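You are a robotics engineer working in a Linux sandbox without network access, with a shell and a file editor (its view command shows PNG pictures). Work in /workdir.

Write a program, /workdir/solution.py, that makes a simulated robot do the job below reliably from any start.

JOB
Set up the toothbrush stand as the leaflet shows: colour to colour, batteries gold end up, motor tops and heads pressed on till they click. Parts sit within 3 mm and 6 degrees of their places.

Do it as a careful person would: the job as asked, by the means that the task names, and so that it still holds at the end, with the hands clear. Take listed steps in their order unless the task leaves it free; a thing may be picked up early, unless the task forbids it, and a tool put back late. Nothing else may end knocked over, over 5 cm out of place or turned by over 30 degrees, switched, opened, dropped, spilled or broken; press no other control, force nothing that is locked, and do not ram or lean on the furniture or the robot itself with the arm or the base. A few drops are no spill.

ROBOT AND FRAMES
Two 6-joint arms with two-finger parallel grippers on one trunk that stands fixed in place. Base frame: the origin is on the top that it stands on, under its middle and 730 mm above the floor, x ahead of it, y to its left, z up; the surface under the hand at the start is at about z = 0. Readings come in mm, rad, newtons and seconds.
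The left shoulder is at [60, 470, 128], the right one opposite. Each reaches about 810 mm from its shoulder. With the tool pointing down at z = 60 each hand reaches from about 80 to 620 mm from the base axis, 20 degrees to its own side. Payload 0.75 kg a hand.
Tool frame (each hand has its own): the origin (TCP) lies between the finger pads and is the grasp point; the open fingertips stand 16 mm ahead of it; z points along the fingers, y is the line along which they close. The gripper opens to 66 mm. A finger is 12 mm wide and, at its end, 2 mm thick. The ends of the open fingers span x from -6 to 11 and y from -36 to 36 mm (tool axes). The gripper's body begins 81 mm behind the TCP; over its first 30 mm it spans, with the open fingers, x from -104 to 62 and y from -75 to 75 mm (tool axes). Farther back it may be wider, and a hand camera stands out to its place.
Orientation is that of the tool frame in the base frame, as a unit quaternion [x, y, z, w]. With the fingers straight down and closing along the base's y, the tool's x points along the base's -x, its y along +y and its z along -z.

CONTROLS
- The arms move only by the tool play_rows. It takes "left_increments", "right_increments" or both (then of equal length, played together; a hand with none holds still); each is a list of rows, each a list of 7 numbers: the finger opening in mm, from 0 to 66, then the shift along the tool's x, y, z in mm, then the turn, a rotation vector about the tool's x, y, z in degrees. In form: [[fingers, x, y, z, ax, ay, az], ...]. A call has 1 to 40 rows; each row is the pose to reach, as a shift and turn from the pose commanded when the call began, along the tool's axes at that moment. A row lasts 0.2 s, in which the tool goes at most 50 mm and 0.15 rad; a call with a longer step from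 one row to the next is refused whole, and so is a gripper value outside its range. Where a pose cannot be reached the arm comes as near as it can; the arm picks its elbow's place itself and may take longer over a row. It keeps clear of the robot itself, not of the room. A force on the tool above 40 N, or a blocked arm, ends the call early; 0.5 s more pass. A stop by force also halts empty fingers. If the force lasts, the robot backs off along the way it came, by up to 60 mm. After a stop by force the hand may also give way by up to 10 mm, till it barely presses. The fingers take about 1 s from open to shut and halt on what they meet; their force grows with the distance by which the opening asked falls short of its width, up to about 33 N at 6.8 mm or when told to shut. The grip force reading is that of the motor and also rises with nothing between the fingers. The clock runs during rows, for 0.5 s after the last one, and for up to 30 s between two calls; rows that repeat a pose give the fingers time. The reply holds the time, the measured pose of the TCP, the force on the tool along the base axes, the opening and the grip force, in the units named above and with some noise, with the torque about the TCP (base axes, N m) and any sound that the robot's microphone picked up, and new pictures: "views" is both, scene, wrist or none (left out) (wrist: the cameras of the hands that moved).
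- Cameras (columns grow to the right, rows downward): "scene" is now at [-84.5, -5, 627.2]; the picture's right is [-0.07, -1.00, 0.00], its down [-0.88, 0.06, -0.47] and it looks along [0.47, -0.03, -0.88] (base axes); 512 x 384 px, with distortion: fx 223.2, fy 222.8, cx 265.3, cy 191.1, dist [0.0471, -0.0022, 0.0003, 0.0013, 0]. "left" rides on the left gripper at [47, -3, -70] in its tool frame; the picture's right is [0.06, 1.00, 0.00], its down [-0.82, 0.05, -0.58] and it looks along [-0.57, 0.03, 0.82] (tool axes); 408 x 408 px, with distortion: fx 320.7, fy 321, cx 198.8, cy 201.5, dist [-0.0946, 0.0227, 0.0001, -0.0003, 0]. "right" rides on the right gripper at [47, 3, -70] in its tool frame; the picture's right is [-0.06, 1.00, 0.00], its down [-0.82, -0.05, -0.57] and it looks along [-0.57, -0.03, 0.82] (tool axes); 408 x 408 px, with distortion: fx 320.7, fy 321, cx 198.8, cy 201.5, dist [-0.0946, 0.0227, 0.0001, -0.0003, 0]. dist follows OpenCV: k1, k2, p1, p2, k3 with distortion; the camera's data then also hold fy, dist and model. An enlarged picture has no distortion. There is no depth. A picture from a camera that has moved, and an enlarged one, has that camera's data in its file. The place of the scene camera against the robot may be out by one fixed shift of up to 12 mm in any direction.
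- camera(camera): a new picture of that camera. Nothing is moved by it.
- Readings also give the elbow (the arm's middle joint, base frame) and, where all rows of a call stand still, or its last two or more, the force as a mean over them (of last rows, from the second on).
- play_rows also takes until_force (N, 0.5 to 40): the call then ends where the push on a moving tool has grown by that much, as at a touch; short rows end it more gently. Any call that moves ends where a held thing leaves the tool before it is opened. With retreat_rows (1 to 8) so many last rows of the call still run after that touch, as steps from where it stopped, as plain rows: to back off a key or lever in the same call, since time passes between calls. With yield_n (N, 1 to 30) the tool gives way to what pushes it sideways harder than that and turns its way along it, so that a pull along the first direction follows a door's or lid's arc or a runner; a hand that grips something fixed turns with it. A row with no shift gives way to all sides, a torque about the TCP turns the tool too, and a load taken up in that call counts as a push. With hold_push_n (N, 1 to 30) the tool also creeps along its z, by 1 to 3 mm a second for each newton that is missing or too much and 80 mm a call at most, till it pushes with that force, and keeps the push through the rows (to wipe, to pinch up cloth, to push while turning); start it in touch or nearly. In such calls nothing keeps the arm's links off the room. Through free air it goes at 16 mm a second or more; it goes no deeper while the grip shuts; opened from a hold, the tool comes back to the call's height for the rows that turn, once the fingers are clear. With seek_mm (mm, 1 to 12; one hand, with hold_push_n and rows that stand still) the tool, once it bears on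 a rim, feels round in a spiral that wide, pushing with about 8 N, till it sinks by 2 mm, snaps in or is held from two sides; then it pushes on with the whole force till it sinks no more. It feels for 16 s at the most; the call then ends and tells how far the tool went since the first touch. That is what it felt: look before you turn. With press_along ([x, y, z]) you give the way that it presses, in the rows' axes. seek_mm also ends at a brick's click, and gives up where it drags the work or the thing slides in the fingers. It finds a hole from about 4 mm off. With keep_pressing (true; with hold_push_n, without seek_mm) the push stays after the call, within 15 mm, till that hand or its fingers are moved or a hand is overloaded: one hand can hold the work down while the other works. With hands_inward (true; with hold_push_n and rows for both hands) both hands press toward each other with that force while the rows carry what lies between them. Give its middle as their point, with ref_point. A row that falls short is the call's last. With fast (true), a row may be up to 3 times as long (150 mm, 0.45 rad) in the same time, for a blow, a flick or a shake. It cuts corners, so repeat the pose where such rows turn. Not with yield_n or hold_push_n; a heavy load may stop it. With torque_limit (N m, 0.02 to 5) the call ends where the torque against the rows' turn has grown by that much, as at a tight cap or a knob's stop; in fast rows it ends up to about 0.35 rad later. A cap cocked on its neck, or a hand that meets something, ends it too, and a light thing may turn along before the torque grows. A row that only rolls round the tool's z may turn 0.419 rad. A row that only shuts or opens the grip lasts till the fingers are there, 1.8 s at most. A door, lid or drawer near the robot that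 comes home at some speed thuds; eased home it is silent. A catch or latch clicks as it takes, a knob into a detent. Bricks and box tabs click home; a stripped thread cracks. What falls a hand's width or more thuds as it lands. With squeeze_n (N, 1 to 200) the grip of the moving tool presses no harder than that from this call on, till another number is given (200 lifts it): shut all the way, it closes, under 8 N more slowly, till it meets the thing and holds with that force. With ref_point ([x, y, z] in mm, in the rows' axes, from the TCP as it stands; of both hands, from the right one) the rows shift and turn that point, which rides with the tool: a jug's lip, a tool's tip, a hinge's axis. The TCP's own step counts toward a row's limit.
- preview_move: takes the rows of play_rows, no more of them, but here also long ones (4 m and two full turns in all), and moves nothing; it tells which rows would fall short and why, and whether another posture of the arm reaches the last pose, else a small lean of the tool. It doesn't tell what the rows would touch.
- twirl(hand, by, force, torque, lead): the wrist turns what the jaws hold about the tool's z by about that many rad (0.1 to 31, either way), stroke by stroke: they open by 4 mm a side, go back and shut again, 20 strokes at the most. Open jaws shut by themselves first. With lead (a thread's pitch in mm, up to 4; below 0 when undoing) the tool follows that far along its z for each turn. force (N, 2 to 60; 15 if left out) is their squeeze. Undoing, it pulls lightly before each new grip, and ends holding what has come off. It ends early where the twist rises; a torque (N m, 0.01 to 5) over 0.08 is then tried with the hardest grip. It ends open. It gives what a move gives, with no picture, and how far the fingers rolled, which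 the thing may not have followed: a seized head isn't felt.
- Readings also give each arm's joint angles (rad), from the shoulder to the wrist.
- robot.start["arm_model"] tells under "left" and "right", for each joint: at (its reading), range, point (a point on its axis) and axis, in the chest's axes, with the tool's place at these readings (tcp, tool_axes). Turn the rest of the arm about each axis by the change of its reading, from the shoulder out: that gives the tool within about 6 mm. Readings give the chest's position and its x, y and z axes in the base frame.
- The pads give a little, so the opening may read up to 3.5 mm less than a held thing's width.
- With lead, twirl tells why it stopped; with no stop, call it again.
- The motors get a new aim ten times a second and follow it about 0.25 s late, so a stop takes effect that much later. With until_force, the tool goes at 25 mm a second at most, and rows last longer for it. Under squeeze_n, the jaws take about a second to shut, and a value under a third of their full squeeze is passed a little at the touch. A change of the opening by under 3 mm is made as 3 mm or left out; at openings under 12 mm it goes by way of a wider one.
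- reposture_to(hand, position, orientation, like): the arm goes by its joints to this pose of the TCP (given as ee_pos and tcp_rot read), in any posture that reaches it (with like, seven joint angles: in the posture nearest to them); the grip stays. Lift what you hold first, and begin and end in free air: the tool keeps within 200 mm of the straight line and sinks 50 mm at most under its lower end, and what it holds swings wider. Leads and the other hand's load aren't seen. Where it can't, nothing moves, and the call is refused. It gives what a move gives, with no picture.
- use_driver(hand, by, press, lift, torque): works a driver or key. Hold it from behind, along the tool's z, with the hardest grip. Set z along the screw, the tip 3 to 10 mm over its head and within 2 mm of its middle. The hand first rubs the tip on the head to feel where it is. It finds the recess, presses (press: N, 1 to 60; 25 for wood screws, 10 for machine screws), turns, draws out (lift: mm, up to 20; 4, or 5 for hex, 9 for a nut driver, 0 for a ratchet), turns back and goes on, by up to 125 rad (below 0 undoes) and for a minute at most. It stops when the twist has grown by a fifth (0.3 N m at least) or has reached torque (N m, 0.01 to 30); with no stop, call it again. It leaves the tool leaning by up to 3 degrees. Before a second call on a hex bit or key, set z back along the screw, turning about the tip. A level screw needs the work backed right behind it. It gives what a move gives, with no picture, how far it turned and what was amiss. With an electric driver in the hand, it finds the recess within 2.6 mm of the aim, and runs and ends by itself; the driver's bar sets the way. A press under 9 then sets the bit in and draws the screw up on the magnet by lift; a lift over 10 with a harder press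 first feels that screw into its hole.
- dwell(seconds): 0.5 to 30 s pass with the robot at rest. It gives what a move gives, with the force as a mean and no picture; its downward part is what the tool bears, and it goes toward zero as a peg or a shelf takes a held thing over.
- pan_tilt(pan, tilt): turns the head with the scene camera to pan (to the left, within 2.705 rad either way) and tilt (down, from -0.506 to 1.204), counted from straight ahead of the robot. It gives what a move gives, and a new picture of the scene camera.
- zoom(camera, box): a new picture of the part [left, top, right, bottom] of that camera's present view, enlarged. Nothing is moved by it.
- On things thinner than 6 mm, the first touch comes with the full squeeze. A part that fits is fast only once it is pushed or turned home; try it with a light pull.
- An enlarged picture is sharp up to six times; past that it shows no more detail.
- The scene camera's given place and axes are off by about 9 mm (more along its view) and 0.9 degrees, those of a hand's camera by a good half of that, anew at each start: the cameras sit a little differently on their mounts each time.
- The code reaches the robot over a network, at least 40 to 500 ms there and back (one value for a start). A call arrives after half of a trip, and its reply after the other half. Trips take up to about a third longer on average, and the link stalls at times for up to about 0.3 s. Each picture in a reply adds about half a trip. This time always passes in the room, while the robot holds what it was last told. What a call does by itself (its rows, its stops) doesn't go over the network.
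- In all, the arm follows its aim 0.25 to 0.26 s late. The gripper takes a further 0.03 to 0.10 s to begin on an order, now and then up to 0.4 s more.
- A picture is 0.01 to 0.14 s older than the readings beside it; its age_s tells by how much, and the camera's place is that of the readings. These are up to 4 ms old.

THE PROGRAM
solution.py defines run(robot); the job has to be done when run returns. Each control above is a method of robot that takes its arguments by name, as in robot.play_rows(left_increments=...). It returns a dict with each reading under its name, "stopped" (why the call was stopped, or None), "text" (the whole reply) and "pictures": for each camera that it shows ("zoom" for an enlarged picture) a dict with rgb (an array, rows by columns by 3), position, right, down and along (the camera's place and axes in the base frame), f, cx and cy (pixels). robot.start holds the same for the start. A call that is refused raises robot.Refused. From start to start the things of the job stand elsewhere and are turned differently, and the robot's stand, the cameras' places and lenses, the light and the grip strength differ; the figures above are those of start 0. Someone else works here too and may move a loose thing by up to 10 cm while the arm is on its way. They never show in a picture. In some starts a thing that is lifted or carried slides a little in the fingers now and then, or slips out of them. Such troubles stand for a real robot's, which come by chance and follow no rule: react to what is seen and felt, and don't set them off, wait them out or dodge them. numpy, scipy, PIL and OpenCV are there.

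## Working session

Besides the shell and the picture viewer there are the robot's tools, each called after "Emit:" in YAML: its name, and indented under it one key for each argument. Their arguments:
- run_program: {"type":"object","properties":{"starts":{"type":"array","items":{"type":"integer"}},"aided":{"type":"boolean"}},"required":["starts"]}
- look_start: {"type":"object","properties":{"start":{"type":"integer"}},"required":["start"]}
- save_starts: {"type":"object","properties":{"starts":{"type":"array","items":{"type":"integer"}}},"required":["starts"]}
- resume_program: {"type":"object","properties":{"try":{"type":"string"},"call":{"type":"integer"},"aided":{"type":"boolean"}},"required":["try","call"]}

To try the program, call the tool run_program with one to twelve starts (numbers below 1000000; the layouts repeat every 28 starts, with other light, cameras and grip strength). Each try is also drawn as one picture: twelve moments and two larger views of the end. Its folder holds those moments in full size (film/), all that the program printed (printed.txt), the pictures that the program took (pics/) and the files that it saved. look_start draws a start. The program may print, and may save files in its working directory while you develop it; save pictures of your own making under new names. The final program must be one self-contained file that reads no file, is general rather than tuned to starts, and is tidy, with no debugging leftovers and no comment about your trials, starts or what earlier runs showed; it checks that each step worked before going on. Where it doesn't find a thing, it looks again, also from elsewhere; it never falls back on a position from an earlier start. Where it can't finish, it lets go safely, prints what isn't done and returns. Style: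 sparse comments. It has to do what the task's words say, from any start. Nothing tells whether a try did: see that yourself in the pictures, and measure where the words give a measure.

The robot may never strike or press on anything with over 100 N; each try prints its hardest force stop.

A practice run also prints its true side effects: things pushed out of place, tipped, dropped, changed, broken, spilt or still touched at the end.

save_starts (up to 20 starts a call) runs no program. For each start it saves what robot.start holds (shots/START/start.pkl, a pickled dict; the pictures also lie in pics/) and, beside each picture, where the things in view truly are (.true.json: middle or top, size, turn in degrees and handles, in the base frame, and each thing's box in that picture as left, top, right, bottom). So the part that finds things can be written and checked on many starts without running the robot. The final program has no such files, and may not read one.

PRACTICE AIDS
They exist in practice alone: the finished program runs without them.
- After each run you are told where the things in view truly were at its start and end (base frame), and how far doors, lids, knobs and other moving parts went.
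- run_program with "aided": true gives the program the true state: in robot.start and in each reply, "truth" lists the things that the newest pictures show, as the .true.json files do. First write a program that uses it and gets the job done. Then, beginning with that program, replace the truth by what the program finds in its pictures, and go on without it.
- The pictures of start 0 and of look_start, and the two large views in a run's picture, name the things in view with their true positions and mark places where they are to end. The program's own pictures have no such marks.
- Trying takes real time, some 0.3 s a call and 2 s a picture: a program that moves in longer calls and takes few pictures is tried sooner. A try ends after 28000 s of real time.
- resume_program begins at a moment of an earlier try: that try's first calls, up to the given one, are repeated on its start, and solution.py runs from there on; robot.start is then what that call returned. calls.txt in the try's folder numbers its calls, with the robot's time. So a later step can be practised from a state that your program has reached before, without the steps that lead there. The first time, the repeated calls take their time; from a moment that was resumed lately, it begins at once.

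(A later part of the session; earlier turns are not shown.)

```bash
cd /workdir && cat src/04*.py src/05*.py src/07*.py
```

```text
# The filter. Frames hang on each other, and each adds its errors to one covariance.

class Belief:
    def __init__(self):
        self.P = np.zeros((0, 0))
        self.frames = []

    def add(self, node, sigma):
        n = len(self.P)
        self.frames.append(node)
        self.P = np.pad(self.P, (0, len(sigma)))
        self.P[n:, n:] = np.diag(np.square(sigma))
        return slice(n, len(self.P))

    def slopes(self, a, b):
        """How the pose of b as seen from a changes with the errors, in b's axes."""
        return adjoint(inverse(b.pose())) @ (b.jacobian() - a.jacobian())

    def doubt(self, a, b):
        G = self.slopes(a, b)
        return G @ self.P @ G.T

    def fuse(self, a, b, measured, H, y, noise):
        """Takes in that b lies at `measured` from a, give or take a step with H @ step = y."""
        total = np.zeros(len(self.P))
        for _ in range(3):
            now = inverse(a.pose()) @ b.pose()
            C = H @ adjoint(inverse(measured) @ now) @ self.slopes(a, b)
            gain = np.linalg.solve(C @ self.P @ C.T + noise, C @ self.P).T
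            new = gain @ (y - H @ difference(measured, now) + C @ total)
            for node in self.frames:
                node.correct((new - total)[node.slot])
            total = new
        self.P -= gain @ (C @ self.P)
        self.P = (self.P + self.P.T) / 2


class Frame:
    """A pose that is fixed to a parent frame; its error is a twist in the parent's axes."""

    def __init__(self, belief, parent=None, local=np.eye(4), sigma=np.zeros(6)):
        self.belief, self.parent, self.local = belief, parent, local
        self.slot = belief.add(self, np.zeros(6))
        self.loosen(sigma)

    def pose(self):
        return self.parent.pose() @ self.local if self.parent else self.local

    def jacobian(self):
        J = self.parent.jacobian() if self.parent else np.zeros((6, len(self.belief.P)))
        J[:, self.slot] += adjoint(self.parent.pose()) if self.parent else np.eye(6)
        return J

    def correct(self, step):
        if step.any():
            mean_turn = turn(np.outer([0.1127, 0.5, 0.8873], step[3:])).T @ [5, 8, 5] / 18
            self.local = pose(turn(step[3:]), step[:3] @ mean_turn) @ self.local

    def put(self, parent, local, sigma=np.zeros(6)):
        """Starts afresh at a pose in the parent."""
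        self.parent, self.local = parent, local
        self.belief.P[self.slot] = self.belief.P[:, self.slot] = 0
        self.loosen(sigma)

    def loosen(self, sigma, about=np.eye(4)):
        """Adds doubt, given as shifts and turns of the local frame `about`."""
        A = adjoint(self.local @ about) * sigma
        self.belief.P[self.slot, self.slot] += A @ A.T

    def hang_on(self, parent):
        """Changes the parent and keeps the pose and what is known of it."""
        G, local, P = self.jacobian(), self.pose(), self.belief.P
        if parent:
            G = adjoint(inverse(parent.pose())) @ (G - parent.jacobian())
            local = inverse(parent.pose()) @ local
        self.parent, self.local = parent, local
        P[self.slot] = G @ P
        P[:, self.slot] = P @ G.T
# Kinematics. Joints: waist, shoulder, elbow, forearm roll, wrist pitch, tool roll.

UPPER, FORE, HAND, CRANK = 305.9, 300.0, 199.7, 0.1974
LOW = np.array([-175, -104, 2, -175, -105, -175]) * DEG
HIGH = np.array([175, 70, 178, 175, 126, 175]) * DEG
STRETCHED = 0.62  # with a straighter elbow than this, the force readings are of no use
TOOL = np.array([-EZ, EY, EX]).T
DOWN = np.diag([-1.0, 1.0, -1.0])
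LIMBS = {  # rough solids, by the frame of links() that they ride on
    1: Shape([piece(ring(0, 60), ring(UPPER + 40, 60), OTHER)]),
    2: Shape([piece(sideways(-40, 0, 50), sideways(FORE + 30, 0, 50), OTHER)]),
    6: Shape([piece(square(-137, -109, 20, -27, 27), square(-90, -109, 20, -27, 27), OTHER),
              piece(square(-105, -38, 32, -77, 77), square(-72, -38, 32, -77, 77), OTHER),
              piece(square(-110, 20, 66, -18, 18), square(-66, 20, 66, -18, 18), OTHER),
              piece(ring(-HAND, 48), ring(-100, 48), OTHER)])}


def about(axis, angle):
    angle = np.asarray(angle, float)
    return turn(angle.reshape(-1, 1) * axis).reshape(angle.shape + (3, 3))


def links(q):
    """The frames at the six joints and at the TCP, from the shoulder."""
    q = np.moveaxis(q, -1, 0)
    waist = about(EZ, q[0])
    upper = waist @ about(EY, q[1] + CRANK)
    fore = waist @ about(EY, q[1] + q[2] - np.pi / 2)
    roll = fore @ about(EX, q[3])
    pitch = roll @ about(EY, q[4])
    tool = pitch @ about(EX, q[5]) @ TOOL
    elbow = upper[..., 2] * UPPER
    wrist = elbow + fore[..., 0] * FORE
    return [pose(waist), pose(upper), pose(fore, elbow), pose(roll, wrist), pose(pitch, wrist),
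            pose(tool, wrist), pose(tool, wrist + tool[..., 2] * HAND)]


def twists(q):
    """The motion that each joint gives, as columns."""
    frames = links(q)
    axes = np.array([T[:3, k] for T, k in zip(frames, (2, 1, 1, 0, 1, 2))])
    return np.vstack([np.cross([T[:3, 3] for T in frames[:6]], axes).T, axes.T])


def joints(T, least_elbow=CRANK):
    """Joint angles for tool poses given from the shoulder, or as near to them as it reaches."""
    x, y, z = np.moveaxis(T[..., :3, 3] - T[..., :3, 2] * HAND, -1, 0)
    far = np.sqrt(x * x + y * y + z * z)
    bend = np.arccos(np.clip((far ** 2 - UPPER ** 2 - FORE ** 2) / (2 * UPPER * FORE), -1, 1))
    bend = np.maximum(bend, least_elbow - CRANK)
    lean = np.arctan2(np.hypot(x, y), z)
    lean = lean - np.arctan2(FORE * np.sin(bend), UPPER + FORE * np.cos(bend))
    waist = np.arctan2(y, x)
    fore = about(EZ, waist) @ about(EY, lean + bend - np.pi / 2)
    W = np.swapaxes(fore, -1, -2) @ T[..., :3, :3] @ TOOL.T
    return np.stack([waist, lean - CRANK, bend + CRANK, np.arctan2(W[..., 1, 0], -W[..., 2, 0]),
                     np.arccos(np.clip(W[..., 0, 0], -1, 1)),
                     np.arctan2(W[..., 0, 1], W[..., 0, 2])], -1)


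def seen_from(picture):
    axes = np.array([picture["right"], picture["down"], picture["along"]], float).T
    return pose(Rotation.from_matrix(axes).as_matrix(), picture["position"])


class Arm(Frame):
    """The tool's true frame: the readings plus fixed joint errors and ones that drift."""

    FIXED = np.array([2.0, 2.0, 2.0, 2.0, 2.0, 2.0]) * DEG
    DRIFT = np.array([0.3, 0.6, 0.6, 0.4, 0.4, 0.3]) * DEG

    def __init__(self, belief, start, side):
        self.side = side
        self.sign = 1 if side == "left" else -1
        shoulder = np.array(start["arm_model"][side]["point"][1]) @ np.array(start["chest axes"])
        self.mount = pose(p=shoulder + start["chest position"])
        self.belief, self.parent = belief, Frame(belief, None, self.mount, spread(2, 0.3))
        self.errors = np.zeros(12)
        self.slot = belief.add(self, np.r_[self.FIXED, self.DRIFT])
        self.q = None
        self.read(start)
        picture = start["pictures"][side]
        self.lens = picture["f"], np.array([picture["cx"], picture["cy"]])
        self.eye = inverse(self.reading) @ seen_from(picture)
        self.camera = Frame(belief, self, self.eye, spread(4, 0.5))
        self.held = None

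    def read(self, reply):
        def get(name):
            return np.array(reply[f"{self.side}_{name}"], float)

        self.force, self.opening = get("contact_force"), float(get("gripper_width"))
        self.set_reading(pose(Rotation.from_quat(get("tcp_rot")).as_matrix(), get("ee_pos")))

    def set_reading(self, T):
        self.reading = T
        q = joints(inverse(self.mount) @ T)
        if self.q is not None:
            way = np.linalg.norm((q - self.q) * [1, 1, 1, 0.7, 0.7, 0.3])
            keep = np.exp(-way / 3 - 0.01 * np.tanh(np.abs(q - self.q) / (0.3 * DEG)))
            P, drift = self.belief.P, slice(self.slot.start + 6, self.slot.stop)
            P[drift] *= keep[:, None]
            P[:, drift] *= keep
            P[drift, drift] += np.diag((1 - keep ** 2) * self.DRIFT ** 2)
            self.errors[6:] *= keep
        self.q = q
        self.correct(np.zeros(12))

    def offset(self):
        return self.errors[:6] + self.errors[6:]

    def correct(self, step):
        self.errors += step
        self.local = links(self.q + self.offset())[-1]

    def jacobian(self):
        J = self.parent.jacobian()
        J[:, self.slot] += np.tile(adjoint(self.parent.pose()) @ twists(self.q + self.offset()), 2)
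        return J

    def solve(self, T):
        """The readings at which the tool truly has these poses."""
        return joints(inverse(self.parent.pose()) @ T, STRETCHED + self.offset()[2]) - self.offset()

    def solids(self, camera):
        """What there may be of this arm in a camera's view, with poses in the camera."""
        frames = inverse(camera.pose()) @ self.parent.pose() @ links(self.q + self.offset())
        limbs = [] if camera is self.camera else [(shape, frames[k]) for k, shape in LIMBS.items()]
        return limbs + [(fingers_shape(round(self.opening, 1)), frames[6])]
# Moving a hand and taking pictures.

FULL_OPENING = 66.0
STIFFNESS = np.array([87, 265, 227, 45, 75, 25]) * 1000.0  # of the joints, in N mm per rad


class Stopped(Trouble):
    """The robot ended a move early."""


def weight_levers(q):
    """The torque of the arm's own weight on each joint, in units of about 1 N m."""
    frames = links(q)
    elbow, wrist, tool = frames[2][:3, 3], frames[3][:3, 3], frames[6][:3, 3]
    masses = [(1, 0.8, elbow / 2), (3, 0.9, (elbow + wrist) / 2),
              (6, 1.0, 0.6 * wrist + 0.4 * tool)]
    motion = twists(q)
    return sum(-0.00981 * mass * (motion[2] + np.cross(motion[3:].T, at)[:, 2])
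               * (np.arange(6) < n + 1)
               for n, mass, at in masses)


class Lag:
    """Learns how far each joint rests from its command: sag, a bias and a band of friction."""

    def __init__(self):
        self.terms = np.array([[0, 0, 0.2], [0.12, 0, 0.55], [0.14, 0, 0.45],
                               [0.5, 0, 0.15], [0.3, 0, 0.15], [0, 0, 0.3]]) * DEG
        self.P = np.array([np.diag(np.array([sag, 0.2, 0.12]) * DEG) ** 2
                           for sag in (0, 0.04, 0.04, 0.3, 0.3, 0)])

    @staticmethod
    def features(q, way):
        return np.c_[weight_levers(q), np.ones(6), -way]

    def at(self, q, way):
        return (self.terms * self.features(q, way)).sum(1)

    def learn(self, q, way, lag):
        self.P[:, 1, 1] += (0.07 * DEG) ** 2
        x = self.features(q, way)
        Px = (self.P @ x[..., None])[..., 0]
        gain = Px / ((Px * x).sum(1) + (0.08 * DEG) ** 2)[:, None] * (np.abs(way) > 0.9)[:, None]
        self.terms += gain * np.clip(lag - self.at(q, way), -0.6 * DEG, 0.6 * DEG)[:, None]
        self.P -= gain[:, :, None] * Px[:, None]


class Hand(Arm):
    def __init__(self, belief, robot, side):
        super().__init__(belief, robot.start, side)
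        self.robot, self.pair = robot, [self]
        self.lag = Lag()
        self.aim = None
        self.grip = self.width = FULL_OPENING
        self.park = pose(DOWN, (250, self.sign * 470, 270))

    def call(self, name, **arguments):
        try:
            reply = getattr(self.robot, name)(**arguments)
        except self.robot.Refused as refusal:
            self.aim = None
            raise Stopped(refusal) from None
        if self.held and any(word in str(reply.get("heard")) for word in ("snap", "click")):
            self.held.clicked = True
        if name != "zoom":
            for hand in self.pair:
                hand.read(reply)
        return reply

    def resync(self):
        """Makes the commanded pose known by commanding the present one outright."""
        aim = self.mount @ links(self.q - self.lag.at(self.q, np.zeros(6)))[-1]
        self.call("reposture_to", hand=self.side, position=aim[:3, 3].tolist(),
                  orientation=Rotation.from_matrix(aim[:3, :3]).as_quat().tolist())
        self.aim = aim

    def play(self, aims, grips, **options):
        """Plays poses for the motors, each with an opening."""
        lead = difference(self.aim, aims[0])
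        count = int(max(np.linalg.norm(lead[:3]) / 45, np.linalg.norm(lead[3:]) / 0.14))
        if count:
            shares = np.arange(1, count + 1)[:, None] / (count + 1)
            aims = np.vstack([nudged(self.aim, shares * lead), aims])
            grips = np.r_[[self.grip] * count, grips]
        for first in range(0, len(aims), 40):
            steps = inverse(self.aim) @ aims[first:first + 40]
            rows = np.c_[np.clip(grips[first:first + 40], 0, FULL_OPENING), steps[:, :3, 3],
                         turn_of(steps[:, :3, :3]) / DEG]
            reply = self.call("play_rows", **{self.side + "_increments": rows.tolist()}, **options)
            self.aim, self.grip = aims[first:first + 40][-1], rows[-1, 0]
            if reply["stopped"] or "out of reach" in reply["text"]:
                self.aim = None
                raise Stopped(reply["stopped"] or "out of reach")
        return reply

    def drive(self, path, speed=1.0, grip=None, free=True):
        """Goes through joint readings, with the commands set off by the expected lag."""
        if self.aim is None:
            self.resync()
        path = np.vstack([self.q, np.clip(path, LOW + 2 * DEG, HIGH - 2 * DEG)])
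        steps = (lambda T: inverse(T[:-1]) @ T[1:])(links(path)[-1])
        lengths = np.max([np.linalg.norm(steps[:, :3, 3], axis=1) / 36,
                          np.linalg.norm(turn_of(steps[:, :3, :3]), axis=1) / 0.11,
                          np.abs(np.diff(path, axis=0)).max(1) / 0.16], 0) / speed + 1e-6
        lengths *= np.interp(path[1:, 2], [STRETCHED, 1.0], [2.2, 1])
        total = lengths.sum()
        pace = np.ones(int(total + 1 + 1.4 * (total > 1)))
        pace[[0, -1]] = 0.3
        way, aims, before = np.zeros(6), [], self.q
        for s in np.cumsum(pace) / pace.sum() * total:
            q = np.array([np.interp(s, np.r_[0, np.cumsum(lengths)], column) for column in path.T])
            way = np.clip(way + (q - before) / (0.04 * DEG), -1, 1)
            aims.append(q - self.lag.at(q, way))
            before = q
        grip = self.grip if grip is None else grip
        aims.append(aims[-1])
        reply = self.play(self.mount @ links(np.array(aims))[-1], np.full(len(aims), grip))
        lag = wrap(self.q - aims[-1])
        if np.abs(lag - self.lag.at(self.q, way)).max() > 5 * DEG:
            note('DESYNC', lag / DEG)  #D
            self.aim = None
            raise Stopped("the " + self.side + " hand does not follow")
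        if free:
            self.lag.learn(self.q, way, lag)
        return reply

    def push(self, q, at, force):
        """Stays at the readings q and bears down on the point `at` with about that force."""
        motion = twists(q + self.offset())
        lever = motion[2] + np.cross(motion[3:].T, point(inverse(self.parent.pose()), at))[:, 2]
        torque = -force * lever
        aim = q - self.lag.at(q, np.clip(torque / 1000, -1, 1)) + torque / STIFFNESS
        if self.aim is None:
            self.resync()
        self.play(self.mount @ links(np.array([aim] * 3))[-1], [self.grip] * 3)

    def feel_down(self, depth):
        """Sinks by up to that depth, until the tool meets something."""
        if self.aim is None:
            self.resync()
        aims = moved(self.aim, -EZ * np.arange(0, depth + 5, 5)[:, None])
        self.play(aims, np.full(len(aims), self.grip), until_force=8)

    def line(self, T, start=None):
        """Joint readings along the straight way to a true pose."""
        start = self.pose() if start is None else start
        step = difference(start, T)
        count = 1 + int(max(np.linalg.norm(step[:3]) / 12, np.linalg.norm(step[3:]) / 0.08))
        return self.solve(nudged(start, np.linspace(0, 1, count + 1)[1:, None] * step))

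    def error(self, T):
        """How far the tool is from the pose T, in mm and in rad."""
        return np.linalg.norm(difference(self.pose(), T).reshape(2, 3), axis=1)

    def settle(self, T, within):
        """Goes to a pose and corrects what is left, but does not push on against what stops it."""
        stalls = 0
        for _ in range(6):
            before, (far, turned) = self.pose(), self.error(T)
            if far < within and turned < within * DEG or stalls == 2:
                return
            self.drive(self.line(T), 0.3)
            stalls += self.error(before)[0] < max(0.7, far / 4)

    def set_grip(self, opening, **options):
        if self.aim is None:
            self.resync()
        aim = self.mount @ links(self.q - self.lag.at(self.q, np.zeros(6)))[-1]
        return self.play(np.array([aim] * 4), [self.grip] + [opening] * 3, **options)

    def view(self, at=None, zoom=1.0):
        """A picture from the hand's camera, enlarged about a point of the base frame."""
        f, centre = self.lens
        size = np.array(self.robot.start["pictures"][self.side]["rgb"].shape[1::-1])
        half = size / zoom / 2
        if at is not None:
            seen = point(inverse(self.camera.pose()), at)
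            centre = centre + f * seen[:2] / max(seen[2], 1)
        centre = np.clip(centre, half, size - half)
        window = np.r_[centre - half, centre + half].tolist()
        picture = self.call("zoom", camera=self.side, box=window)["pictures"]["zoom"]
        self.set_reading(seen_from(picture) @ inverse(self.eye))
        return View(self.camera, picture["rgb"], picture["f"], (picture["cx"], picture["cy"]))


class Head(Frame):
    """The scene camera, turned once to where it has the whole table in view."""

    def __init__(self, belief, robot):
        self.robot = robot
        self.wide = robot.pan_tilt(pan=0.15, tilt=1.0)["pictures"]["scene"]
        super().__init__(belief, None, seen_from(self.wide), spread(8, 0.8))

    def view(self, points, f=1100):
        """An enlarged view that takes in the points, stitched from as many pictures as needed."""
        seen = apply(inverse(self.pose()), points)
        seen = (seen[:, :2] / seen[:, 2:]).clip([-1.08, -0.55], [1.08, 0.55]) * f
        wide = self.wide
        tile = np.array(wide["rgb"].shape[1::-1])
        count = np.ceil((np.ptp(seen, axis=0) + 60 * (f < 1000)) / (tile - 24)).astype(int).clip(1)
        size = count * (tile - 24)
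        centre = size / 2 - (seen.min(0) + seen.max(0)) / 2
        whole = np.zeros((size[1], size[0], 3), np.float32)
        for place in itertools.product(*map(range, count)):
            ray = ((np.array(place) + 0.5) * (tile - 24) - centre) / f
            k1, k2 = wide["dist"][:2]
            stretch = 1 + k1 * (ray @ ray) + k2 * (ray @ ray) ** 2
            at = wide["f"] * ray * stretch + (wide["cx"], wide["cy"])
            half = tile * wide["f"] / f / 2
            at = np.clip(at, half, tile - half)
            window = np.r_[at - half, at + half].tolist()
            picture = self.robot.zoom(camera="scene", box=window)["pictures"]["zoom"]
            scale = f / picture["f"]
            to_whole = np.c_[np.eye(2) * scale,
                             centre - scale * np.array([picture["cx"], picture["cy"]])]
            layer = cv2.warpAffine(np.float32(picture["rgb"]) + 1, to_whole, tuple(size),
                                   flags=cv2.INTER_LINEAR, borderValue=(np.nan,) * 3)
            new = ~np.isnan(layer[..., 0])
            shared = new & (whole[..., 0] > 0)
            gain = whole[shared].mean(0) / layer[shared].mean(0) if shared.sum() > 200 else 1
            whole[new] = layer[new] * gain
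        return View(self, np.uint8(whole.clip(0, 255)), f, centre)
```

```bash
cd /workdir && cat src/06*.py
```

```text
# The things on the table: finding them in a picture and following them.

CIRCLE = about(EZ, np.arange(360) * DEG)[..., 0]
PAD = np.array([3.5, 0, 12])  # where the fingers pinch, in the tool frame


def block_distance(block, points):
    kind, middle, size = block
    x, y, z = np.moveaxis(points - middle, -1, 0)
    if kind == "post":
        r0, r1, height = size
        gaps = [np.hypot(x, y) - r0 - (r1 - r0) * np.clip(z / height + 0.5, 0, 1),
                np.abs(z) - height / 2]
    elif kind == "box":
        gaps = [np.abs(x) - size[0], np.abs(y) - size[1], np.abs(z) - size[2]]
    else:
        run, half, height = size
        gaps = [((np.abs(x) - run) * height + z * run) / np.hypot(height, run), np.abs(y) - half,
                z - height]
    gaps = np.array(gaps)
    return np.sqrt((np.maximum(gaps, 0) ** 2).sum(0)) + np.minimum(gaps.max(0), 0)


class Thing(Frame):
    """`key` is the colour by which it is sought, `spot` a place on it with that colour.

    The state is "lost", "loose", "held" or "set"; `girth` rows are (z, radius) along its axis.
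    """

    def __init__(self, belief, kind, shape, key, spot, girth=(), colour=None):
        super().__init__(belief)
        self.kind, self.shape, self.key, self.spot = kind, shape, key, np.array(spot, float)
        self.girth = np.array(girth, float).reshape(-1, 2)
        self.colour = colour
        self.name = f"{colour} {kind}" if colour else kind
        self.state = "lost"
        self.faced, self.unseen = kind != "handle", np.ones(360, bool)
        self.turns, self.shunned, self.clicked = 0, [], False

    def forget_front(self):
        """Its front has to be seen anew; until then a handle has a round model."""
        self.faced, self.unseen = False, np.ones(360, bool)
        if self.kind == "handle":
            self.shape = handle_shape(self.key)

    def slip(self):
        """How much it may have moved unnoticed, and about which of its points."""
        turning = 6 * (not self.shape.is_round)
        if not len(self.girth):
            return spread([4, 4, 0], [0, 0, 2]), np.eye(4)
        if self.state == "set":
            play = 0.3 if self.parent.state == "set" else 1.5
            return spread([play / 2, play / 2, 0.5], [play, play, turning]), np.eye(4)
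        if self.state == "held":
            return spread([3, 0.7, 3], [2, 7, turning * 20 / self.girth[0, 1]]), self.pinch()
        return spread(4, [6, 6, turning]), pose(p=self.shape.middle)

    def pinch(self):
        """In a held part: the frame on its axis between the pads, with y from pad to pad."""
        height = point(inverse(self.local), PAD)[2]
        return pose(frame(EZ, np.cross(self.local[1, :3], EZ)), EZ * height)

    def distance(self, points):
        local = apply(inverse(self.pose()), points)
        return np.min([block_distance(block, local) for block in self.shape.blocks], 0)

    def beads(self):
        """Spheres along the axis that fill the thing: middles and radii."""
        z, radius = self.girth.T
        at = np.linspace(z[0] + radius[0], z[-1] - radius[-1], 8)
        return at[:, None] * EZ, np.interp(at, z, radius)

    def rests(self, rng, count, upright):
        """Random rotations in which it may rest."""
        if not len(self.girth):
            return about(EZ, rng.uniform(-18, 18, count) * DEG)
        lean = rng.choice([90.0, 55.0, 180.0], count, p=[0.5, 0.43, 0.07]) * (not upright)
        lean[lean == 55] = rng.uniform(15, 120, (lean == 55).sum())
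        heading, roll = rng.uniform(0, 2 * np.pi, (2, count))
        return about(EZ, heading) @ about(EY, lean * DEG) @ about(EZ, roll)


class Scene:
    def __init__(self, belief, head, arms):
        self.belief, self.head, self.arms = belief, head, arms
        self.base, self.top, self.far_edge = Frame(belief), None, np.inf
        self.stand = Thing(belief, "stand", stand_shape(), YELLOW, (SOCKET_X, ROW["yellow"], 36))
        self.boards = [Thing(belief, "board", board_shape(*size), BOARD, (0, 0, BOARD_Z))
                       for size in ((13, 20), (2.5, 22))]
        self.leaflet = Thing(belief, "leaflet", leaflet_shape(), WHITE, (12, 0, 36))
        self.fixtures = [self.stand, self.leaflet] + self.boards
        self.parts = [
            Thing(belief, "beaker", beaker_shape(), ORANGE, EZ * 40, [(0, 24), (75, 28)]),
            Thing(belief, "tube", tube_shape(), TEAL, EZ * 60, [(0, 14), (45, 13), (110, 2)])]
        for kind, shape, z, girth in (("handle", handle_shape, 51, [(0, 13), (78, 13)]),
                                      ("top", top_shape, 15, [(0, 13), (33, 13), (47, 5), (59, 2)]),
                                      ("head", head_shape, 8, [(0, 6.5), (45, 4), (66, 6.5)])):
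            self.parts += [Thing(belief, kind, shape(colour), colour, EZ * z, girth, name)
                           for name, colour in COLOURS.items()]
        cell = battery_shape()
        self.parts += [Thing(belief, "battery", cell, GOLD, EZ * 42, [(0, 7), (50, 7)])
                       for _ in COLOURS]

    def known(self, but=()):
        return [t for t in self.fixtures + self.parts if t.state != "lost" and t not in but]

    def find_table(self, view):
        """The outline of the table top, as far as the view shows it."""
        wood = AGREEMENT[:, [WOOD, BOARD]].max(1)[view.cell[::4, ::4]] > 0.2
        wood = cv2.morphologyEx(np.uint8(wood), cv2.MORPH_OPEN, np.ones((7, 7), np.uint8))
        _, blob, boxes, _ = cv2.connectedComponentsWithStats(wood)
        large = boxes[:, 4] > 0.1 * wood.sum()
        camera = view.camera.pose()
        rays = view.rays(np.argwhere(large[blob] & (blob > 0))[::7, ::-1] * 4) @ camera[:3, :3].T
        rays = rays[rays[:, 2] < -0.2]
        hull = ConvexHull((camera[:3, 3] - rays * camera[2, 3] / rays[:, 2:])[:, :2])
        self.top, self.far_edge = hull.equations, max(hull.max_bound[0] - 25, 620)

    def on_table(self, points, margin=0):
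        return (points[..., :2] @ self.top[:, :2].T + self.top[:, 2]).max(-1) < -margin

    def ground(self, points, margin=0, slope=1e9):
        """The height of the flat top under each point."""
        z = np.zeros(points.shape[:-1])
        for thing in self.boards + [self.stand]:
            if thing.state != "lost":
                _, _, size = thing.shape.blocks[0]
                local = apply(inverse(thing.pose()), points)
                inside = (size[:2] + margin - np.abs(local[..., :2])).min(-1)
                z = np.maximum(z, np.minimum(inside * slope, 2 * size[2]))
        return z

    def solids(self, view, but):
        """All else that may stand in the view, with its pose in the camera."""
        to_camera = inverse(view.camera.pose())
        solids = [(t.shape, to_camera @ t.pose()) for t in self.known([but])]
        return solids + [solid for arm in self.arms for solid in arm.solids(view.camera)]

    def take_in(self, view, thing, fit, others):
        shape, (T, (H, y), _) = thing.shape, fit
        far = np.linalg.norm(point(T, shape.middle))
        ray = pose(frame(inverse(T)[:3, 3] - shape.middle, EX), shape.middle)
        slack = adjoint(ray) * spread(0.1 + far * np.array([4e-4, 4e-4, 0.3 / shape.radius]),
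                                      0.1 + 10 / shape.radius)
        if thing in self.parts and not shape.is_round:
            tip = apply(T, shape.corners[shape.corners[:, 2] > 1.6 * shape.middle[2]])
            telling = {"tube": True, "head": abs(unit(inverse(T)[:2, 3])[0]) < 0.85}.get(thing.kind)
            clear = telling and in_sight(view, tip, others).mean() > 0.85 \
                and (far > 135 or not isinstance(thing.parent, Thing))
            slack = np.c_[slack, spread(0, [0, 0, 0.5 + far / 300 if clear else 40])]
        self.belief.fuse(view.camera, thing, T, H, y, np.eye(len(y)) + H @ slack @ slack.T @ H.T)
        if thing in self.parts and thing.state == "loose" and thing.parent is None:
            self.keep_above_ground(thing, ray)
        if thing.kind == "handle" or thing.kind == "head" and thing.state != "held":
            self.read_front(view, thing, others)

    def keep_above_ground(self, part, ray):
        """Lifts a part that seems sunk into its ground, mostly along the line of sight `ray`."""
        for _ in range(2):
            T = part.pose()
            points = apply(T, part.shape.corners)
            gaps = points[:, 2] - self.ground(points, -5, 1)
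            if gaps.min() > -0.7:
                return
            part.loosen(spread([0, 0, -gaps.min()], 0), ray)
            H = np.r_[T[2, :3], np.cross(part.shape.corners[gaps.argmin()], T[2, :3])][None]
            self.belief.fuse(self.base, part, T, H, -gaps.min(keepdims=True), np.eye(1) * 0.7 ** 2)

    def see_fingers(self, view, arm):
        """Fits the empty fingers, which tells how the camera sits on the hand. True if seen."""
        T, shape = inverse(arm.camera.local), fingers_shape(round(arm.opening, 1))
        prior = self.belief.doubt(arm.camera, arm)
        start = align(view, shape, T, prior)
        fit = fit_edges(view, shape, T, prior, start, [], 8)
        if not fit or fit[2] < 0.75:
            return False
        H, y = fit[1]
        slack = H * spread([0.3, 0.1, 0.3], 0.2)
        self.belief.fuse(arm.camera, arm, fit[0], H, y, np.eye(6) + slack @ slack.T)
        return True

    @staticmethod
    def measure(view, thing, T, prior, others):
        """A fit of the thing near T that the picture bears out, or None."""
        shape, start = thing.shape, T
        mask, _ = visible_skin(view, shape, T, others)
        J = view.slopes(T, shape.skin[0][mask][::10]).reshape(-1, 6)
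        blur = np.sqrt(2 * np.mean((J @ prior * J).sum(1))) if len(J) else 0
        if blur > 3:
            start = align(view, shape, T, prior, mask)
        fit = fit_edges(view, shape, T, prior, start, others, int(np.clip(2 * blur, 3, 6)))
        return fit if borne_out(view, shape, fit, others) else None

    def track_held(self, view, part):
        """The same as track() for a part in the fingers, which may have slid or rolled."""
        T = inverse(view.camera.pose()) @ part.pose()
        shape, others = part.shape, self.solids(view, part)
        shaded, maps = view.in_shade(), edge_maps(view)
        prior, (slip, about) = self.belief.doubt(view.camera, part), part.slip()

        def widened(sigma):
            return prior + (adjoint(about) * sigma) @ (adjoint(about) * sigma).T

        def rating(at):
            return outline_rating(view, maps, shape, at, others)

        def best_fit(starts, allowed):
            fits = [fit_edges(shaded, shape, T, allowed, start, others, 3) for start in starts]
            rated = [(rating(fit[0])(fit[0]), fit) for fit in fits
                     if borne_out(shaded, shape, fit, others)]
            return max(rated, key=lambda pair: pair[0], default=(0, None))

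        step = np.r_[slip[:5], slip[5] / 6]
        rolls = T @ flat(0, 0, step[5] * np.arange(-11, 12, 2.0)[:, None]) if step[5] else [T]
        starts = sorted((best_pose(at, widened(step), rating(at), 480) for at in rolls),
                        key=lambda pair: -pair[1])
        merit, fit = best_fit([T, best_pose(T, prior, rating(T), 480)[0]], prior)
        merit *= bool(fit) and surprise(fit, T, prior) < 25
        wide_merit, wide = best_fit([start for start, _ in starts[:3]], widened(slip))
        if DEBUG: print('held %.2f/%.2f'%(merit,wide_merit),wide and (difference(T,wide[0])/spread(1,1)).round(),wide and '%.2f %d'%(wide[2],surprise(wide,T,prior)))  #D
        if wide and wide[2] > 0.65 and wide_merit > merit + 0.035:
            merit, fit = wide_merit, wide
            if surprise(wide, T, prior) > 12:
                part.loosen(slip * max(1, np.sqrt(surprise(wide, T, widened(slip)))), about)
        if merit:
            self.take_in(view, part, fit, others)
            return True
        return False if self.has_gone(view, part) else None

    def track(self, view, thing, keen=False):
        """True if seen, False if it should be seen and is not there, None if the view can't tell.

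        Where the expected pose fits badly (if keen: less than well), a slip is allowed for.
        """
        if thing.state == "held":
            return self.track_held(view, thing) if view.camera.parent is thing.parent else None
        T = inverse(view.camera.pose()) @ thing.pose()
        shape, others = thing.shape, self.solids(view, thing)
        mask, area = visible_skin(view, shape, T, others)
        share = mask.sum() / max((area > 0).sum(), 1)
        if area[mask].sum() < 150 or share < (0.25 if thing in self.parts else 0.03):
            return None
        prior = self.belief.doubt(view.camera, thing)
        fit = self.measure(view, thing, T, prior, others)
        if fit and surprise(fit, T, prior) > 25:
            fit = None
        if share > 0.35 and (fit is None or keen and fit[2] < 0.85):
            slip, about = thing.slip()
            A = adjoint(about) * slip
            wide = self.measure(view, thing, T, prior + A @ A.T, others)
            if wide and wide[2] > max(0.65, fit[2] + 0.1 if fit else 0):
                excess = surprise(wide, T, prior + A @ A.T)
                if excess < 12:
                    fit = wide
                    if surprise(wide, T, prior) > 12:
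                        thing.loosen(slip * max(1, np.sqrt(excess)), about)
        if fit:
            self.take_in(view, thing, fit, others)
            return True
        return False if self.has_gone(view, thing) else None

    def has_gone(self, view, thing):
        """Whether the view shows the bare background where the thing should be."""
        shape, T = thing.shape, inverse(view.camera.pose()) @ thing.pose()
        mask, _ = visible_skin(view, shape, T, self.solids(view, thing))
        key = BLACK if thing.key == GOLD else thing.key
        keyed = (shape.skin[2] == key) & not_glancing(shape, T, 0.2)
        mask &= keyed
        agree = AGREEMENT[view.cells_at(view.project(apply(T, shape.skin[0][mask])))]
        bare = agree[:, [WOOD, BOARD] + [WHITE] * (thing.key != GOLD)].max(1) > 0.3
        return mask.sum() > max(10, 0.4 * keyed.sum()) and bare.mean() > 0.6 \
            and (agree[:, key] > 0).mean() < 0.25

    def observe(self, view, target=None):
        """Follows the things in the view, the surest first. Returns the outcome for each."""
        eye = view.camera.pose()[:3, 3]

        def rank(thing):
            far = np.linalg.norm(point(thing.pose(), thing.shape.middle) - eye)
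            return thing is not self.stand, thing.kind == "battery", far / thing.shape.radius

        things = sorted(self.known([self.leaflet] + self.boards), key=rank)
        return {thing: self.track(view, thing, thing is target) for thing in things}

    def read_front(self, view, part, others):
        """Measures where round a part its button or bristles are, or notes where they are not."""
        T = inverse(view.camera.pose()) @ part.pose()
< truncated lines 288-299 >
...ore - 0.85 * score[best], 0))
        sigma = (2.7 + 0.7 / size - 2 * unit(eye[:2]) @ CIRCLE[best, :2]) / score[best] * DEG
        sigma *= 0.7 if part.kind == "head" else 0.9
        measured = T @ flat(0, 0, angle * DEG)
        if part.shape.is_round:
            part.local = part.local @ inverse(T) @ measured
            part.loosen(spread(0, [0, 0, 20]))
            part.shape = handle_shape(part.key, True)
        elif (angle * DEG / 2.5) ** 2 > sigma ** 2 + self.belief.doubt(view.camera, part)[5, 5]:
            if part.faced and score[best] < 0.55:
                return
            part.loosen(spread(0, [0, 0, angle]))
        part.faced = True
        if part.parent and (sigma < 2.5 * DEG or abs(angle) > 8): note('   button', part.name, 'yaw %.1f (%.1f) sigma %.1f score %.2f off %d' % (yaw_of(view.camera.pose() @ measured) / DEG - 90, angle, sigma / DEG, score[best], wrap(best - np.arctan2(eye[1], eye[0]) / DEG, 360)))  #D
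        self.belief.fuse(view.camera, part, measured, np.eye(6)[5:] / sigma, np.zeros(1), np.eye(1))

    def unexplained(self, view):
        """The view's cells, changed so that what known things account for counts for no other."""
        camera, (width, height) = view.camera.pose(), view.size
        rays = view.rays(np.mgrid[:width:4, :height:4].T + 1.5) @ camera[:3, :3].T
        hits = camera[:3, 3] - rays * camera[2, 3] / np.minimum(rays[..., 2:], -0.01)
        top = self.on_table(hits, 8)
        cell = np.where(top.repeat(4, 0).repeat(4, 1)[:height, :width], view.cell, BLANK)
        fixed = [thing.shape for thing in self.fixtures]
        for shape, T in self.solids(view, None):
            for low, high, colours in zip(shape.low, shape.high, shape.colour):
                seen = apply(T, np.vstack([low, high]))
                if seen[:, 2].min() < 10 or shape in fixed[2:]:
                    continue
                hull = cv2.convexHull(np.int32(view.project(seen).clip(-9999, 9999).round()))
                corner, end = (v[0].clip(0, view.size) for v in (hull.min(0), hull.max(0)))
                if (end <= corner).any():
                    continue
                mask = np.zeros((end - corner)[::-1], np.uint8)
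                cv2.fillConvexPoly(mask, hull - np.int32(corner), 1)
                at = tuple((np.argwhere(mask) + corner[::-1]).T)
                own = view.cell[at]
                hidden = (AGREEMENT[own, colours[0]] > -0.5) & (cell[at] != BLANK)
                if shape not in fixed or colours[0] not in (WHITE, OTHER):
                    cell[at] = np.where(hidden, BLANK, cell[at])
                else:
                    cell[at] = np.where(hidden, own + BLANK + 1, cell[at])
        return cell

    def guesses(self, view, thing, cell, upright):
        """Likely poses in the base frame, bred from pixels of the thing's key colour."""
        rng, camera = np.random.default_rng(0), view.camera.pose()
        eye, is_part = camera[:3, 3], thing in self.parts
        grain = 0.4 * thing.girth[0, 1] if is_part else 12
        step = max(2, int(view.f / max(eye[2] * 1.2, 60) * grain))
        keyed = cv2.blur(AGREEMENT[:, thing.key][cell], (step, step))[::step, ::step]
        rays = view.rays(np.argwhere(keyed > 0.25)[:, ::-1] * step) @ camera[:3, :3].T
        rays = rays[rays[:, 2] < -0.15]

        def settle(rays, R):
            height = -(R[:, 2] @ (thing.shape.corners[::4] - thing.spot).T).min(1)
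            z = height
            for _ in range(1 + is_part):
                poses = pose(R, eye + rays * ((z - eye[2]) / rays[:, 2])[:, None] - R @ thing.spot)
                z = height + self.ground(point(poses, thing.shape.middle))
            return poses

        if self.leaflet.state != "lost":
            hits = eye + rays * (thing.spot[2] + 15 - eye[2]) / rays[:, 2:]
            rays = rays[self.leaflet.distance(hits) > 0]
        if not len(rays):
            return []
        few = is_part and upright
        count = int(np.clip(50 * len(rays), 2000, 12000)) // (1 + 2 * few)
        rays, R = rays[rng.integers(len(rays), size=count)], thing.rests(rng, count, upright)
        for width in (0.6, 0.35, 0.2, 0):
            poses = settle(rays, R)
            scores = np.concatenate([skin_scores(view, thing.shape, some, np.s_[::6], cell)
                                     for some in np.array_split(inverse(camera) @ poses, 8)])
            scores[~self.is_possible(thing, poses, 8)] = -np.inf
            order, families, places = np.argsort(-scores), [], []
            most, near = (9 if width else 6) - 3 * few, thing.shape.radius
            while len(order) and len(families) < most and scores[order[0]] > 0:
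                apart = np.linalg.norm(point(poses[order] - poses[order[0]], thing.spot), axis=1)
                alike = (apart < near * 0.6) & (R[order, :, 2] @ R[order[0], :, 2] > 0.93)
                families.append(np.resize(order[alike][:3], 120))
                places.append(point(poses[order[0]], thing.spot))
                crowded = (np.linalg.norm(places - places[-1], axis=1) < near).sum() > 3
                order = order[~(alike | crowded & (apart < near))]
            if not families or not width:
                return [poses[family[0]] for family in families]
            parents = np.concatenate(families)
            noise = rng.normal(size=(len(parents), 6)) * width
            noise[np.arange(len(parents)) % 120 < 3] = 0
            rays = unit(rays[parents] + noise[:, :3] * 2 * step / view.f)
            R = about(EZ, noise[:, 3] * (0.3 if is_part else 0.1)) @ R[parents] \
                @ about(EZ, noise[:, 4] * is_part)

    def is_possible(self, thing, poses, slack):
        """Whether the poses are on the table and keep out of the other things."""
        spots = point(poses, thing.spot)
        possible = self.on_table(spots, 0 if thing in self.parts else 60)
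        if thing in self.boards and self.stand.state != "lost":
            side = 1 if thing is self.boards[0] else -1
            possible &= (spots[:, 1] - self.stand.pose()[1, 3]) * side > BOARD_HALF
        if len(thing.girth):
            beads, radii = thing.beads()
            beads, radii = apply(poses, beads[::3]), radii[::3]
            for other in self.fixtures[:2] if len(poses) > 1 else self.known([thing] + self.boards):
                if other.state != "lost":
                    possible &= (other.distance(beads) > radii - slack).all(1)
        return possible

    def gap_below(self, thing, T):
        """How far the thing floats over all that could bear it; below 0, how far it is sunk."""
        points = apply(T, np.vstack([thing.shape.corners[::4], thing.shape.skin[0][::6]]))
        gaps = [other.distance(points).min() + 3 for other in self.known([thing] + self.boards)]
        floats = min(gaps + [(points[:, 2] - self.ground(points, 2)).min()])
        return max(floats, 0) + min((points[:, 2] - self.ground(points, -3, 1)).min(), 0)

    def rest_at(self, thing, T, free):
        """Starts the thing afresh, resting about at T; `free` widens what the table leaves open."""
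        middle, upright = point(T, thing.shape.middle), tilt_of(T) < 0.1
        roll, span = 0 if thing.shape.is_round else 20, 20 if upright else thing.shape.radius
        at_edge = self.ground(middle[None], span)[0] != self.ground(middle[None], -span)[0]
        if thing is self.leaflet:
            sigma = spread([15, 15, 2], [0.5, 1.5, 6])
        elif thing in self.fixtures:
            sigma = spread([15, 15, 0.3], [0.1, 0.1, 6])
        elif upright:
            sigma = spread([7, 7, 0.5 + 4 * at_edge], [0.7, 0.7, roll])
        else:
            level = abs(T[2, 2]) < 0.03 and not at_edge
            sigma = spread([7, 7, 2 if level else 5], [1 + roll, 5 if level else 12, 12])
        thing.put(None, T)
        thing.loosen(sigma * [free, free, 1, 1, 1, np.sqrt(free)],
                     inverse(T) @ pose(frame(EZ, EX if upright else T[:3, 2]), middle))

    def search(self, view, thing):
        """Looks for a lost thing in the view. True if found."""
        if thing.kind == "handle":
            thing.forget_front()
        cell, others = self.unexplained(view), self.solids(view, thing)
        camera, shape = view.camera.pose(), thing.shape

        def judge(guess):
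            for again in (True, False):
                self.rest_at(thing, guess, 1)
                prior, T = self.belief.doubt(view.camera, thing), inverse(camera) @ guess
                start = align(view, shape, T, prior, np.s_[::2], cell, 100)
                reach = 5 if thing in self.parts else 16
                fit = fit_edges(view, shape, T, prior, start, others, reach)
                if fit is None:
                    return 0, guess, fit
                fitted = camera @ fit[0]
                gap = self.gap_below(thing, fitted) if thing in self.parts else 0
                if not (again and abs(gap) > 2.5 and fit[2] > 0.5):
                    break
                ray = point(fitted, shape.middle) - camera[:3, 3]
                guess = moved(fitted, ray * gap / max(-ray[2], 1))
            agreement, area = skin_agreement(view, shape, fit[0], others)
            score = skin_scores(view, shape, fit[0][None], cell=cell)[0]
            if DEBUG: print('   ',thing.name,point(camera@fit[0],shape.middle).round(),'tilt %d/%d found %.2f agree %.2f score %d area %d gap %.1f'%(tilt_of(guess)/DEG,tilt_of(camera@fit[0])/DEG,fit[2],agreement,score,area,gap),again)  #D
            good = fit[2] > 0.5 and agreement > 0.9 - fit[2] and abs(gap) < 5 + camera[2, 3] / 50 \
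                and score > max(100, area * (0.12 if thing in self.fixtures[1:] else 0.3)) \
                and self.is_possible(thing, fitted[None], 7)[0]
            return good * score * fit[2] ** 2 * (1.2 if tilt_of(guess) < 0.1 else 1), guess, fit

        def best_of(guesses):
            return max(map(judge, guesses), key=lambda verdict: verdict[0], default=(0, None, None))

        guesses = self.guesses(view, thing, cell, True)
        if thing in self.parts:
            guesses += self.guesses(view, thing, cell, False)
        merit, guess, fit = best_of(guesses)
        if merit and thing.kind == "head":
            merit, guess, fit = best_of(guess @ flat(0, 0, AROUND[::4, None]))
        if merit:
            self.rest_at(thing, guess, 20)
            thing.state = "loose"
            self.take_in(view, thing, fit, others)
        return merit > 0

    def try_at(self, view, part, T, leaning=False):
        """Sees whether a lost part stands at T, or leans with its foot near T, turned any way."""
        if part.kind == "handle":
            part.forget_front()
        shape, others, camera = part.shape, self.solids(view, part), view.camera.pose()
        sigma = spread([0.7, 0.7, 2], [1.5, 1.5, 20 * (not shape.is_round)])
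        starts = T @ flat(0, 0, AROUND[::len(AROUND) if shape.is_round else 3, None])
        if leaning:
            sigma, cell = sigma * [3, 3, 1, 3, 3, 1], self.unexplained(view)
            prior = np.diag(spread([2, 2, 4], [20, 20, 0]) ** 2)
            starts = [camera @ align(view, shape, start, prior, cell=cell, count=600)
                      for start in inverse(camera) @ starts]

        def judge(start):
            part.put(None, start, sigma)
            prior = self.belief.doubt(view.camera, part)
            fit = self.measure(view, part, inverse(camera) @ start, prior, others)
            good = fit and fit[2] > 0.65 and skin_agreement(view, shape, fit[0], others)[0] > 0.3
            return fit[2] if good else 0, start, fit

        merit, start, fit = max(map(judge, starts), key=lambda verdict: verdict[0])
        if not merit:
            return False
        part.put(None, start @ flat(0, 0, yaw_of(inverse(start) @ camera @ fit[0])), sigma)
        prior, expected = self.belief.doubt(view.camera, part), inverse(camera) @ part.pose()
        part.state = "loose"
        fit = fit_edges(view, shape, expected, prior, fit[0], others, 3) or fit
        self.take_in(view, part, fit, others)
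        return True

    def search_again(self, view, thing, at=None):
        """Looks for the thing at a pose or anywhere; if it is not found, all stays as it was."""
        before = dict(vars(thing)), self.belief.P.copy()
        thing.state = "lost"
        if self.search(view, thing) if at is None else self.try_at(view, thing, at):
            return True
        vars(thing).update(before[0])
        self.belief.P = before[1]
        return False


def button_scores(view, handle, T, others):
    """For each direction round a handle: how much its white button seems to be there."""
    rows = np.array([-3, -1.5, 0, 1.5, 3, -13])
    seen = apply(T, CIRCLE * 13.5 + EZ * (BUTTON_Z + rows[:, None, None]))
    facing = unit(inverse(T)[:3, 3] - EZ * BUTTON_Z - CIRCLE * 13.5)
    clear = in_sight(view, seen, others) & ((facing * CIRCLE).sum(1) > 0.1) \
        & ((unit(facing * [1, 1, 0]) * CIRCLE).sum(1) > 0.3)
    clear &= first_hits(unit(seen[2]), [(handle.shape, T)])[2] != WHITE
    agree = AGREEMENT[view.cells_at(view.project(seen))]
    white = (agree[..., WHITE] - agree[..., handle.key]) / 2
    white = (white[:-1] - (white[-1] * clear[-1] + 0.5).clip(0)) * clear[:-1]
    apart = np.abs(wrap(np.arange(360)[:, None] - np.arange(360), 360))
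    inside = apart < 20 * np.sqrt(1 - (rows[:-1, None, None] / 6) ** 2)
    return np.einsum("rab,rb->a", inside, white) / inside[:, 0].sum()


def tuft_scores(view, head, T, others):
    """For each direction round a head: how much its coloured middle tufts seem to be there."""
    face = np.array([sideways(9.9, BRUSH_Z, radius) for radius in (1.2, 2.2, 3, 4.6, 5.4)])
    seen = apply(T @ flat(0, 0, np.arange(360)[:, None] * DEG), face.reshape(-1, 3))
    rgb = cv2.remap(view.rgb, np.float32(view.project(seen)), None, cv2.INTER_LINEAR) + 0.1
    tints = 2 * np.log(rgb[..., :2] / rgb[..., 1:])
    tints -= np.median(tints[:, 3 * SIDES:], 1, keepdims=True)
    way = TINT[head.key, :2] - TINT[WHITE, :2]
    tinge = np.clip((tints @ way - np.abs(tints @ [way[1], -way[0]])) / (0.7 * way @ way), 0, 1)
    score = tinge[:, :3 * SIDES].mean(1) - tinge[:, 3 * SIDES:].mean(1)
    facing = CIRCLE @ unit(inverse(T)[:3, 3] - EZ * BRUSH_Z)
    clear = in_sight(view, seen[:, 3 * SIDES::8], others).all(1) & (facing > 0.2)
    return clear * (score - 0.5 * (score < 0.1) * (facing > 0.35))


def borne_out(view, shape, fit, others):
    """Whether the picture has enough of the edges and colours that a fit calls for."""
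    return fit and fit[2] > 0.5 \
        and skin_agreement(view, shape, fit[0], others)[0] > min(0.1, 1.4 - 2 * fit[2])


def surprise(fit, expected, prior):
    """The squared distance of a fit from the expected pose, in standard deviations."""
    T, (H, y), _ = fit
    miss = y - H @ difference(T, expected)
    doubt = prior + np.diag(spread(0.3, 0.5) ** 2)
    return miss @ np.linalg.solve(H @ doubt @ H.T + np.eye(6), miss)
```

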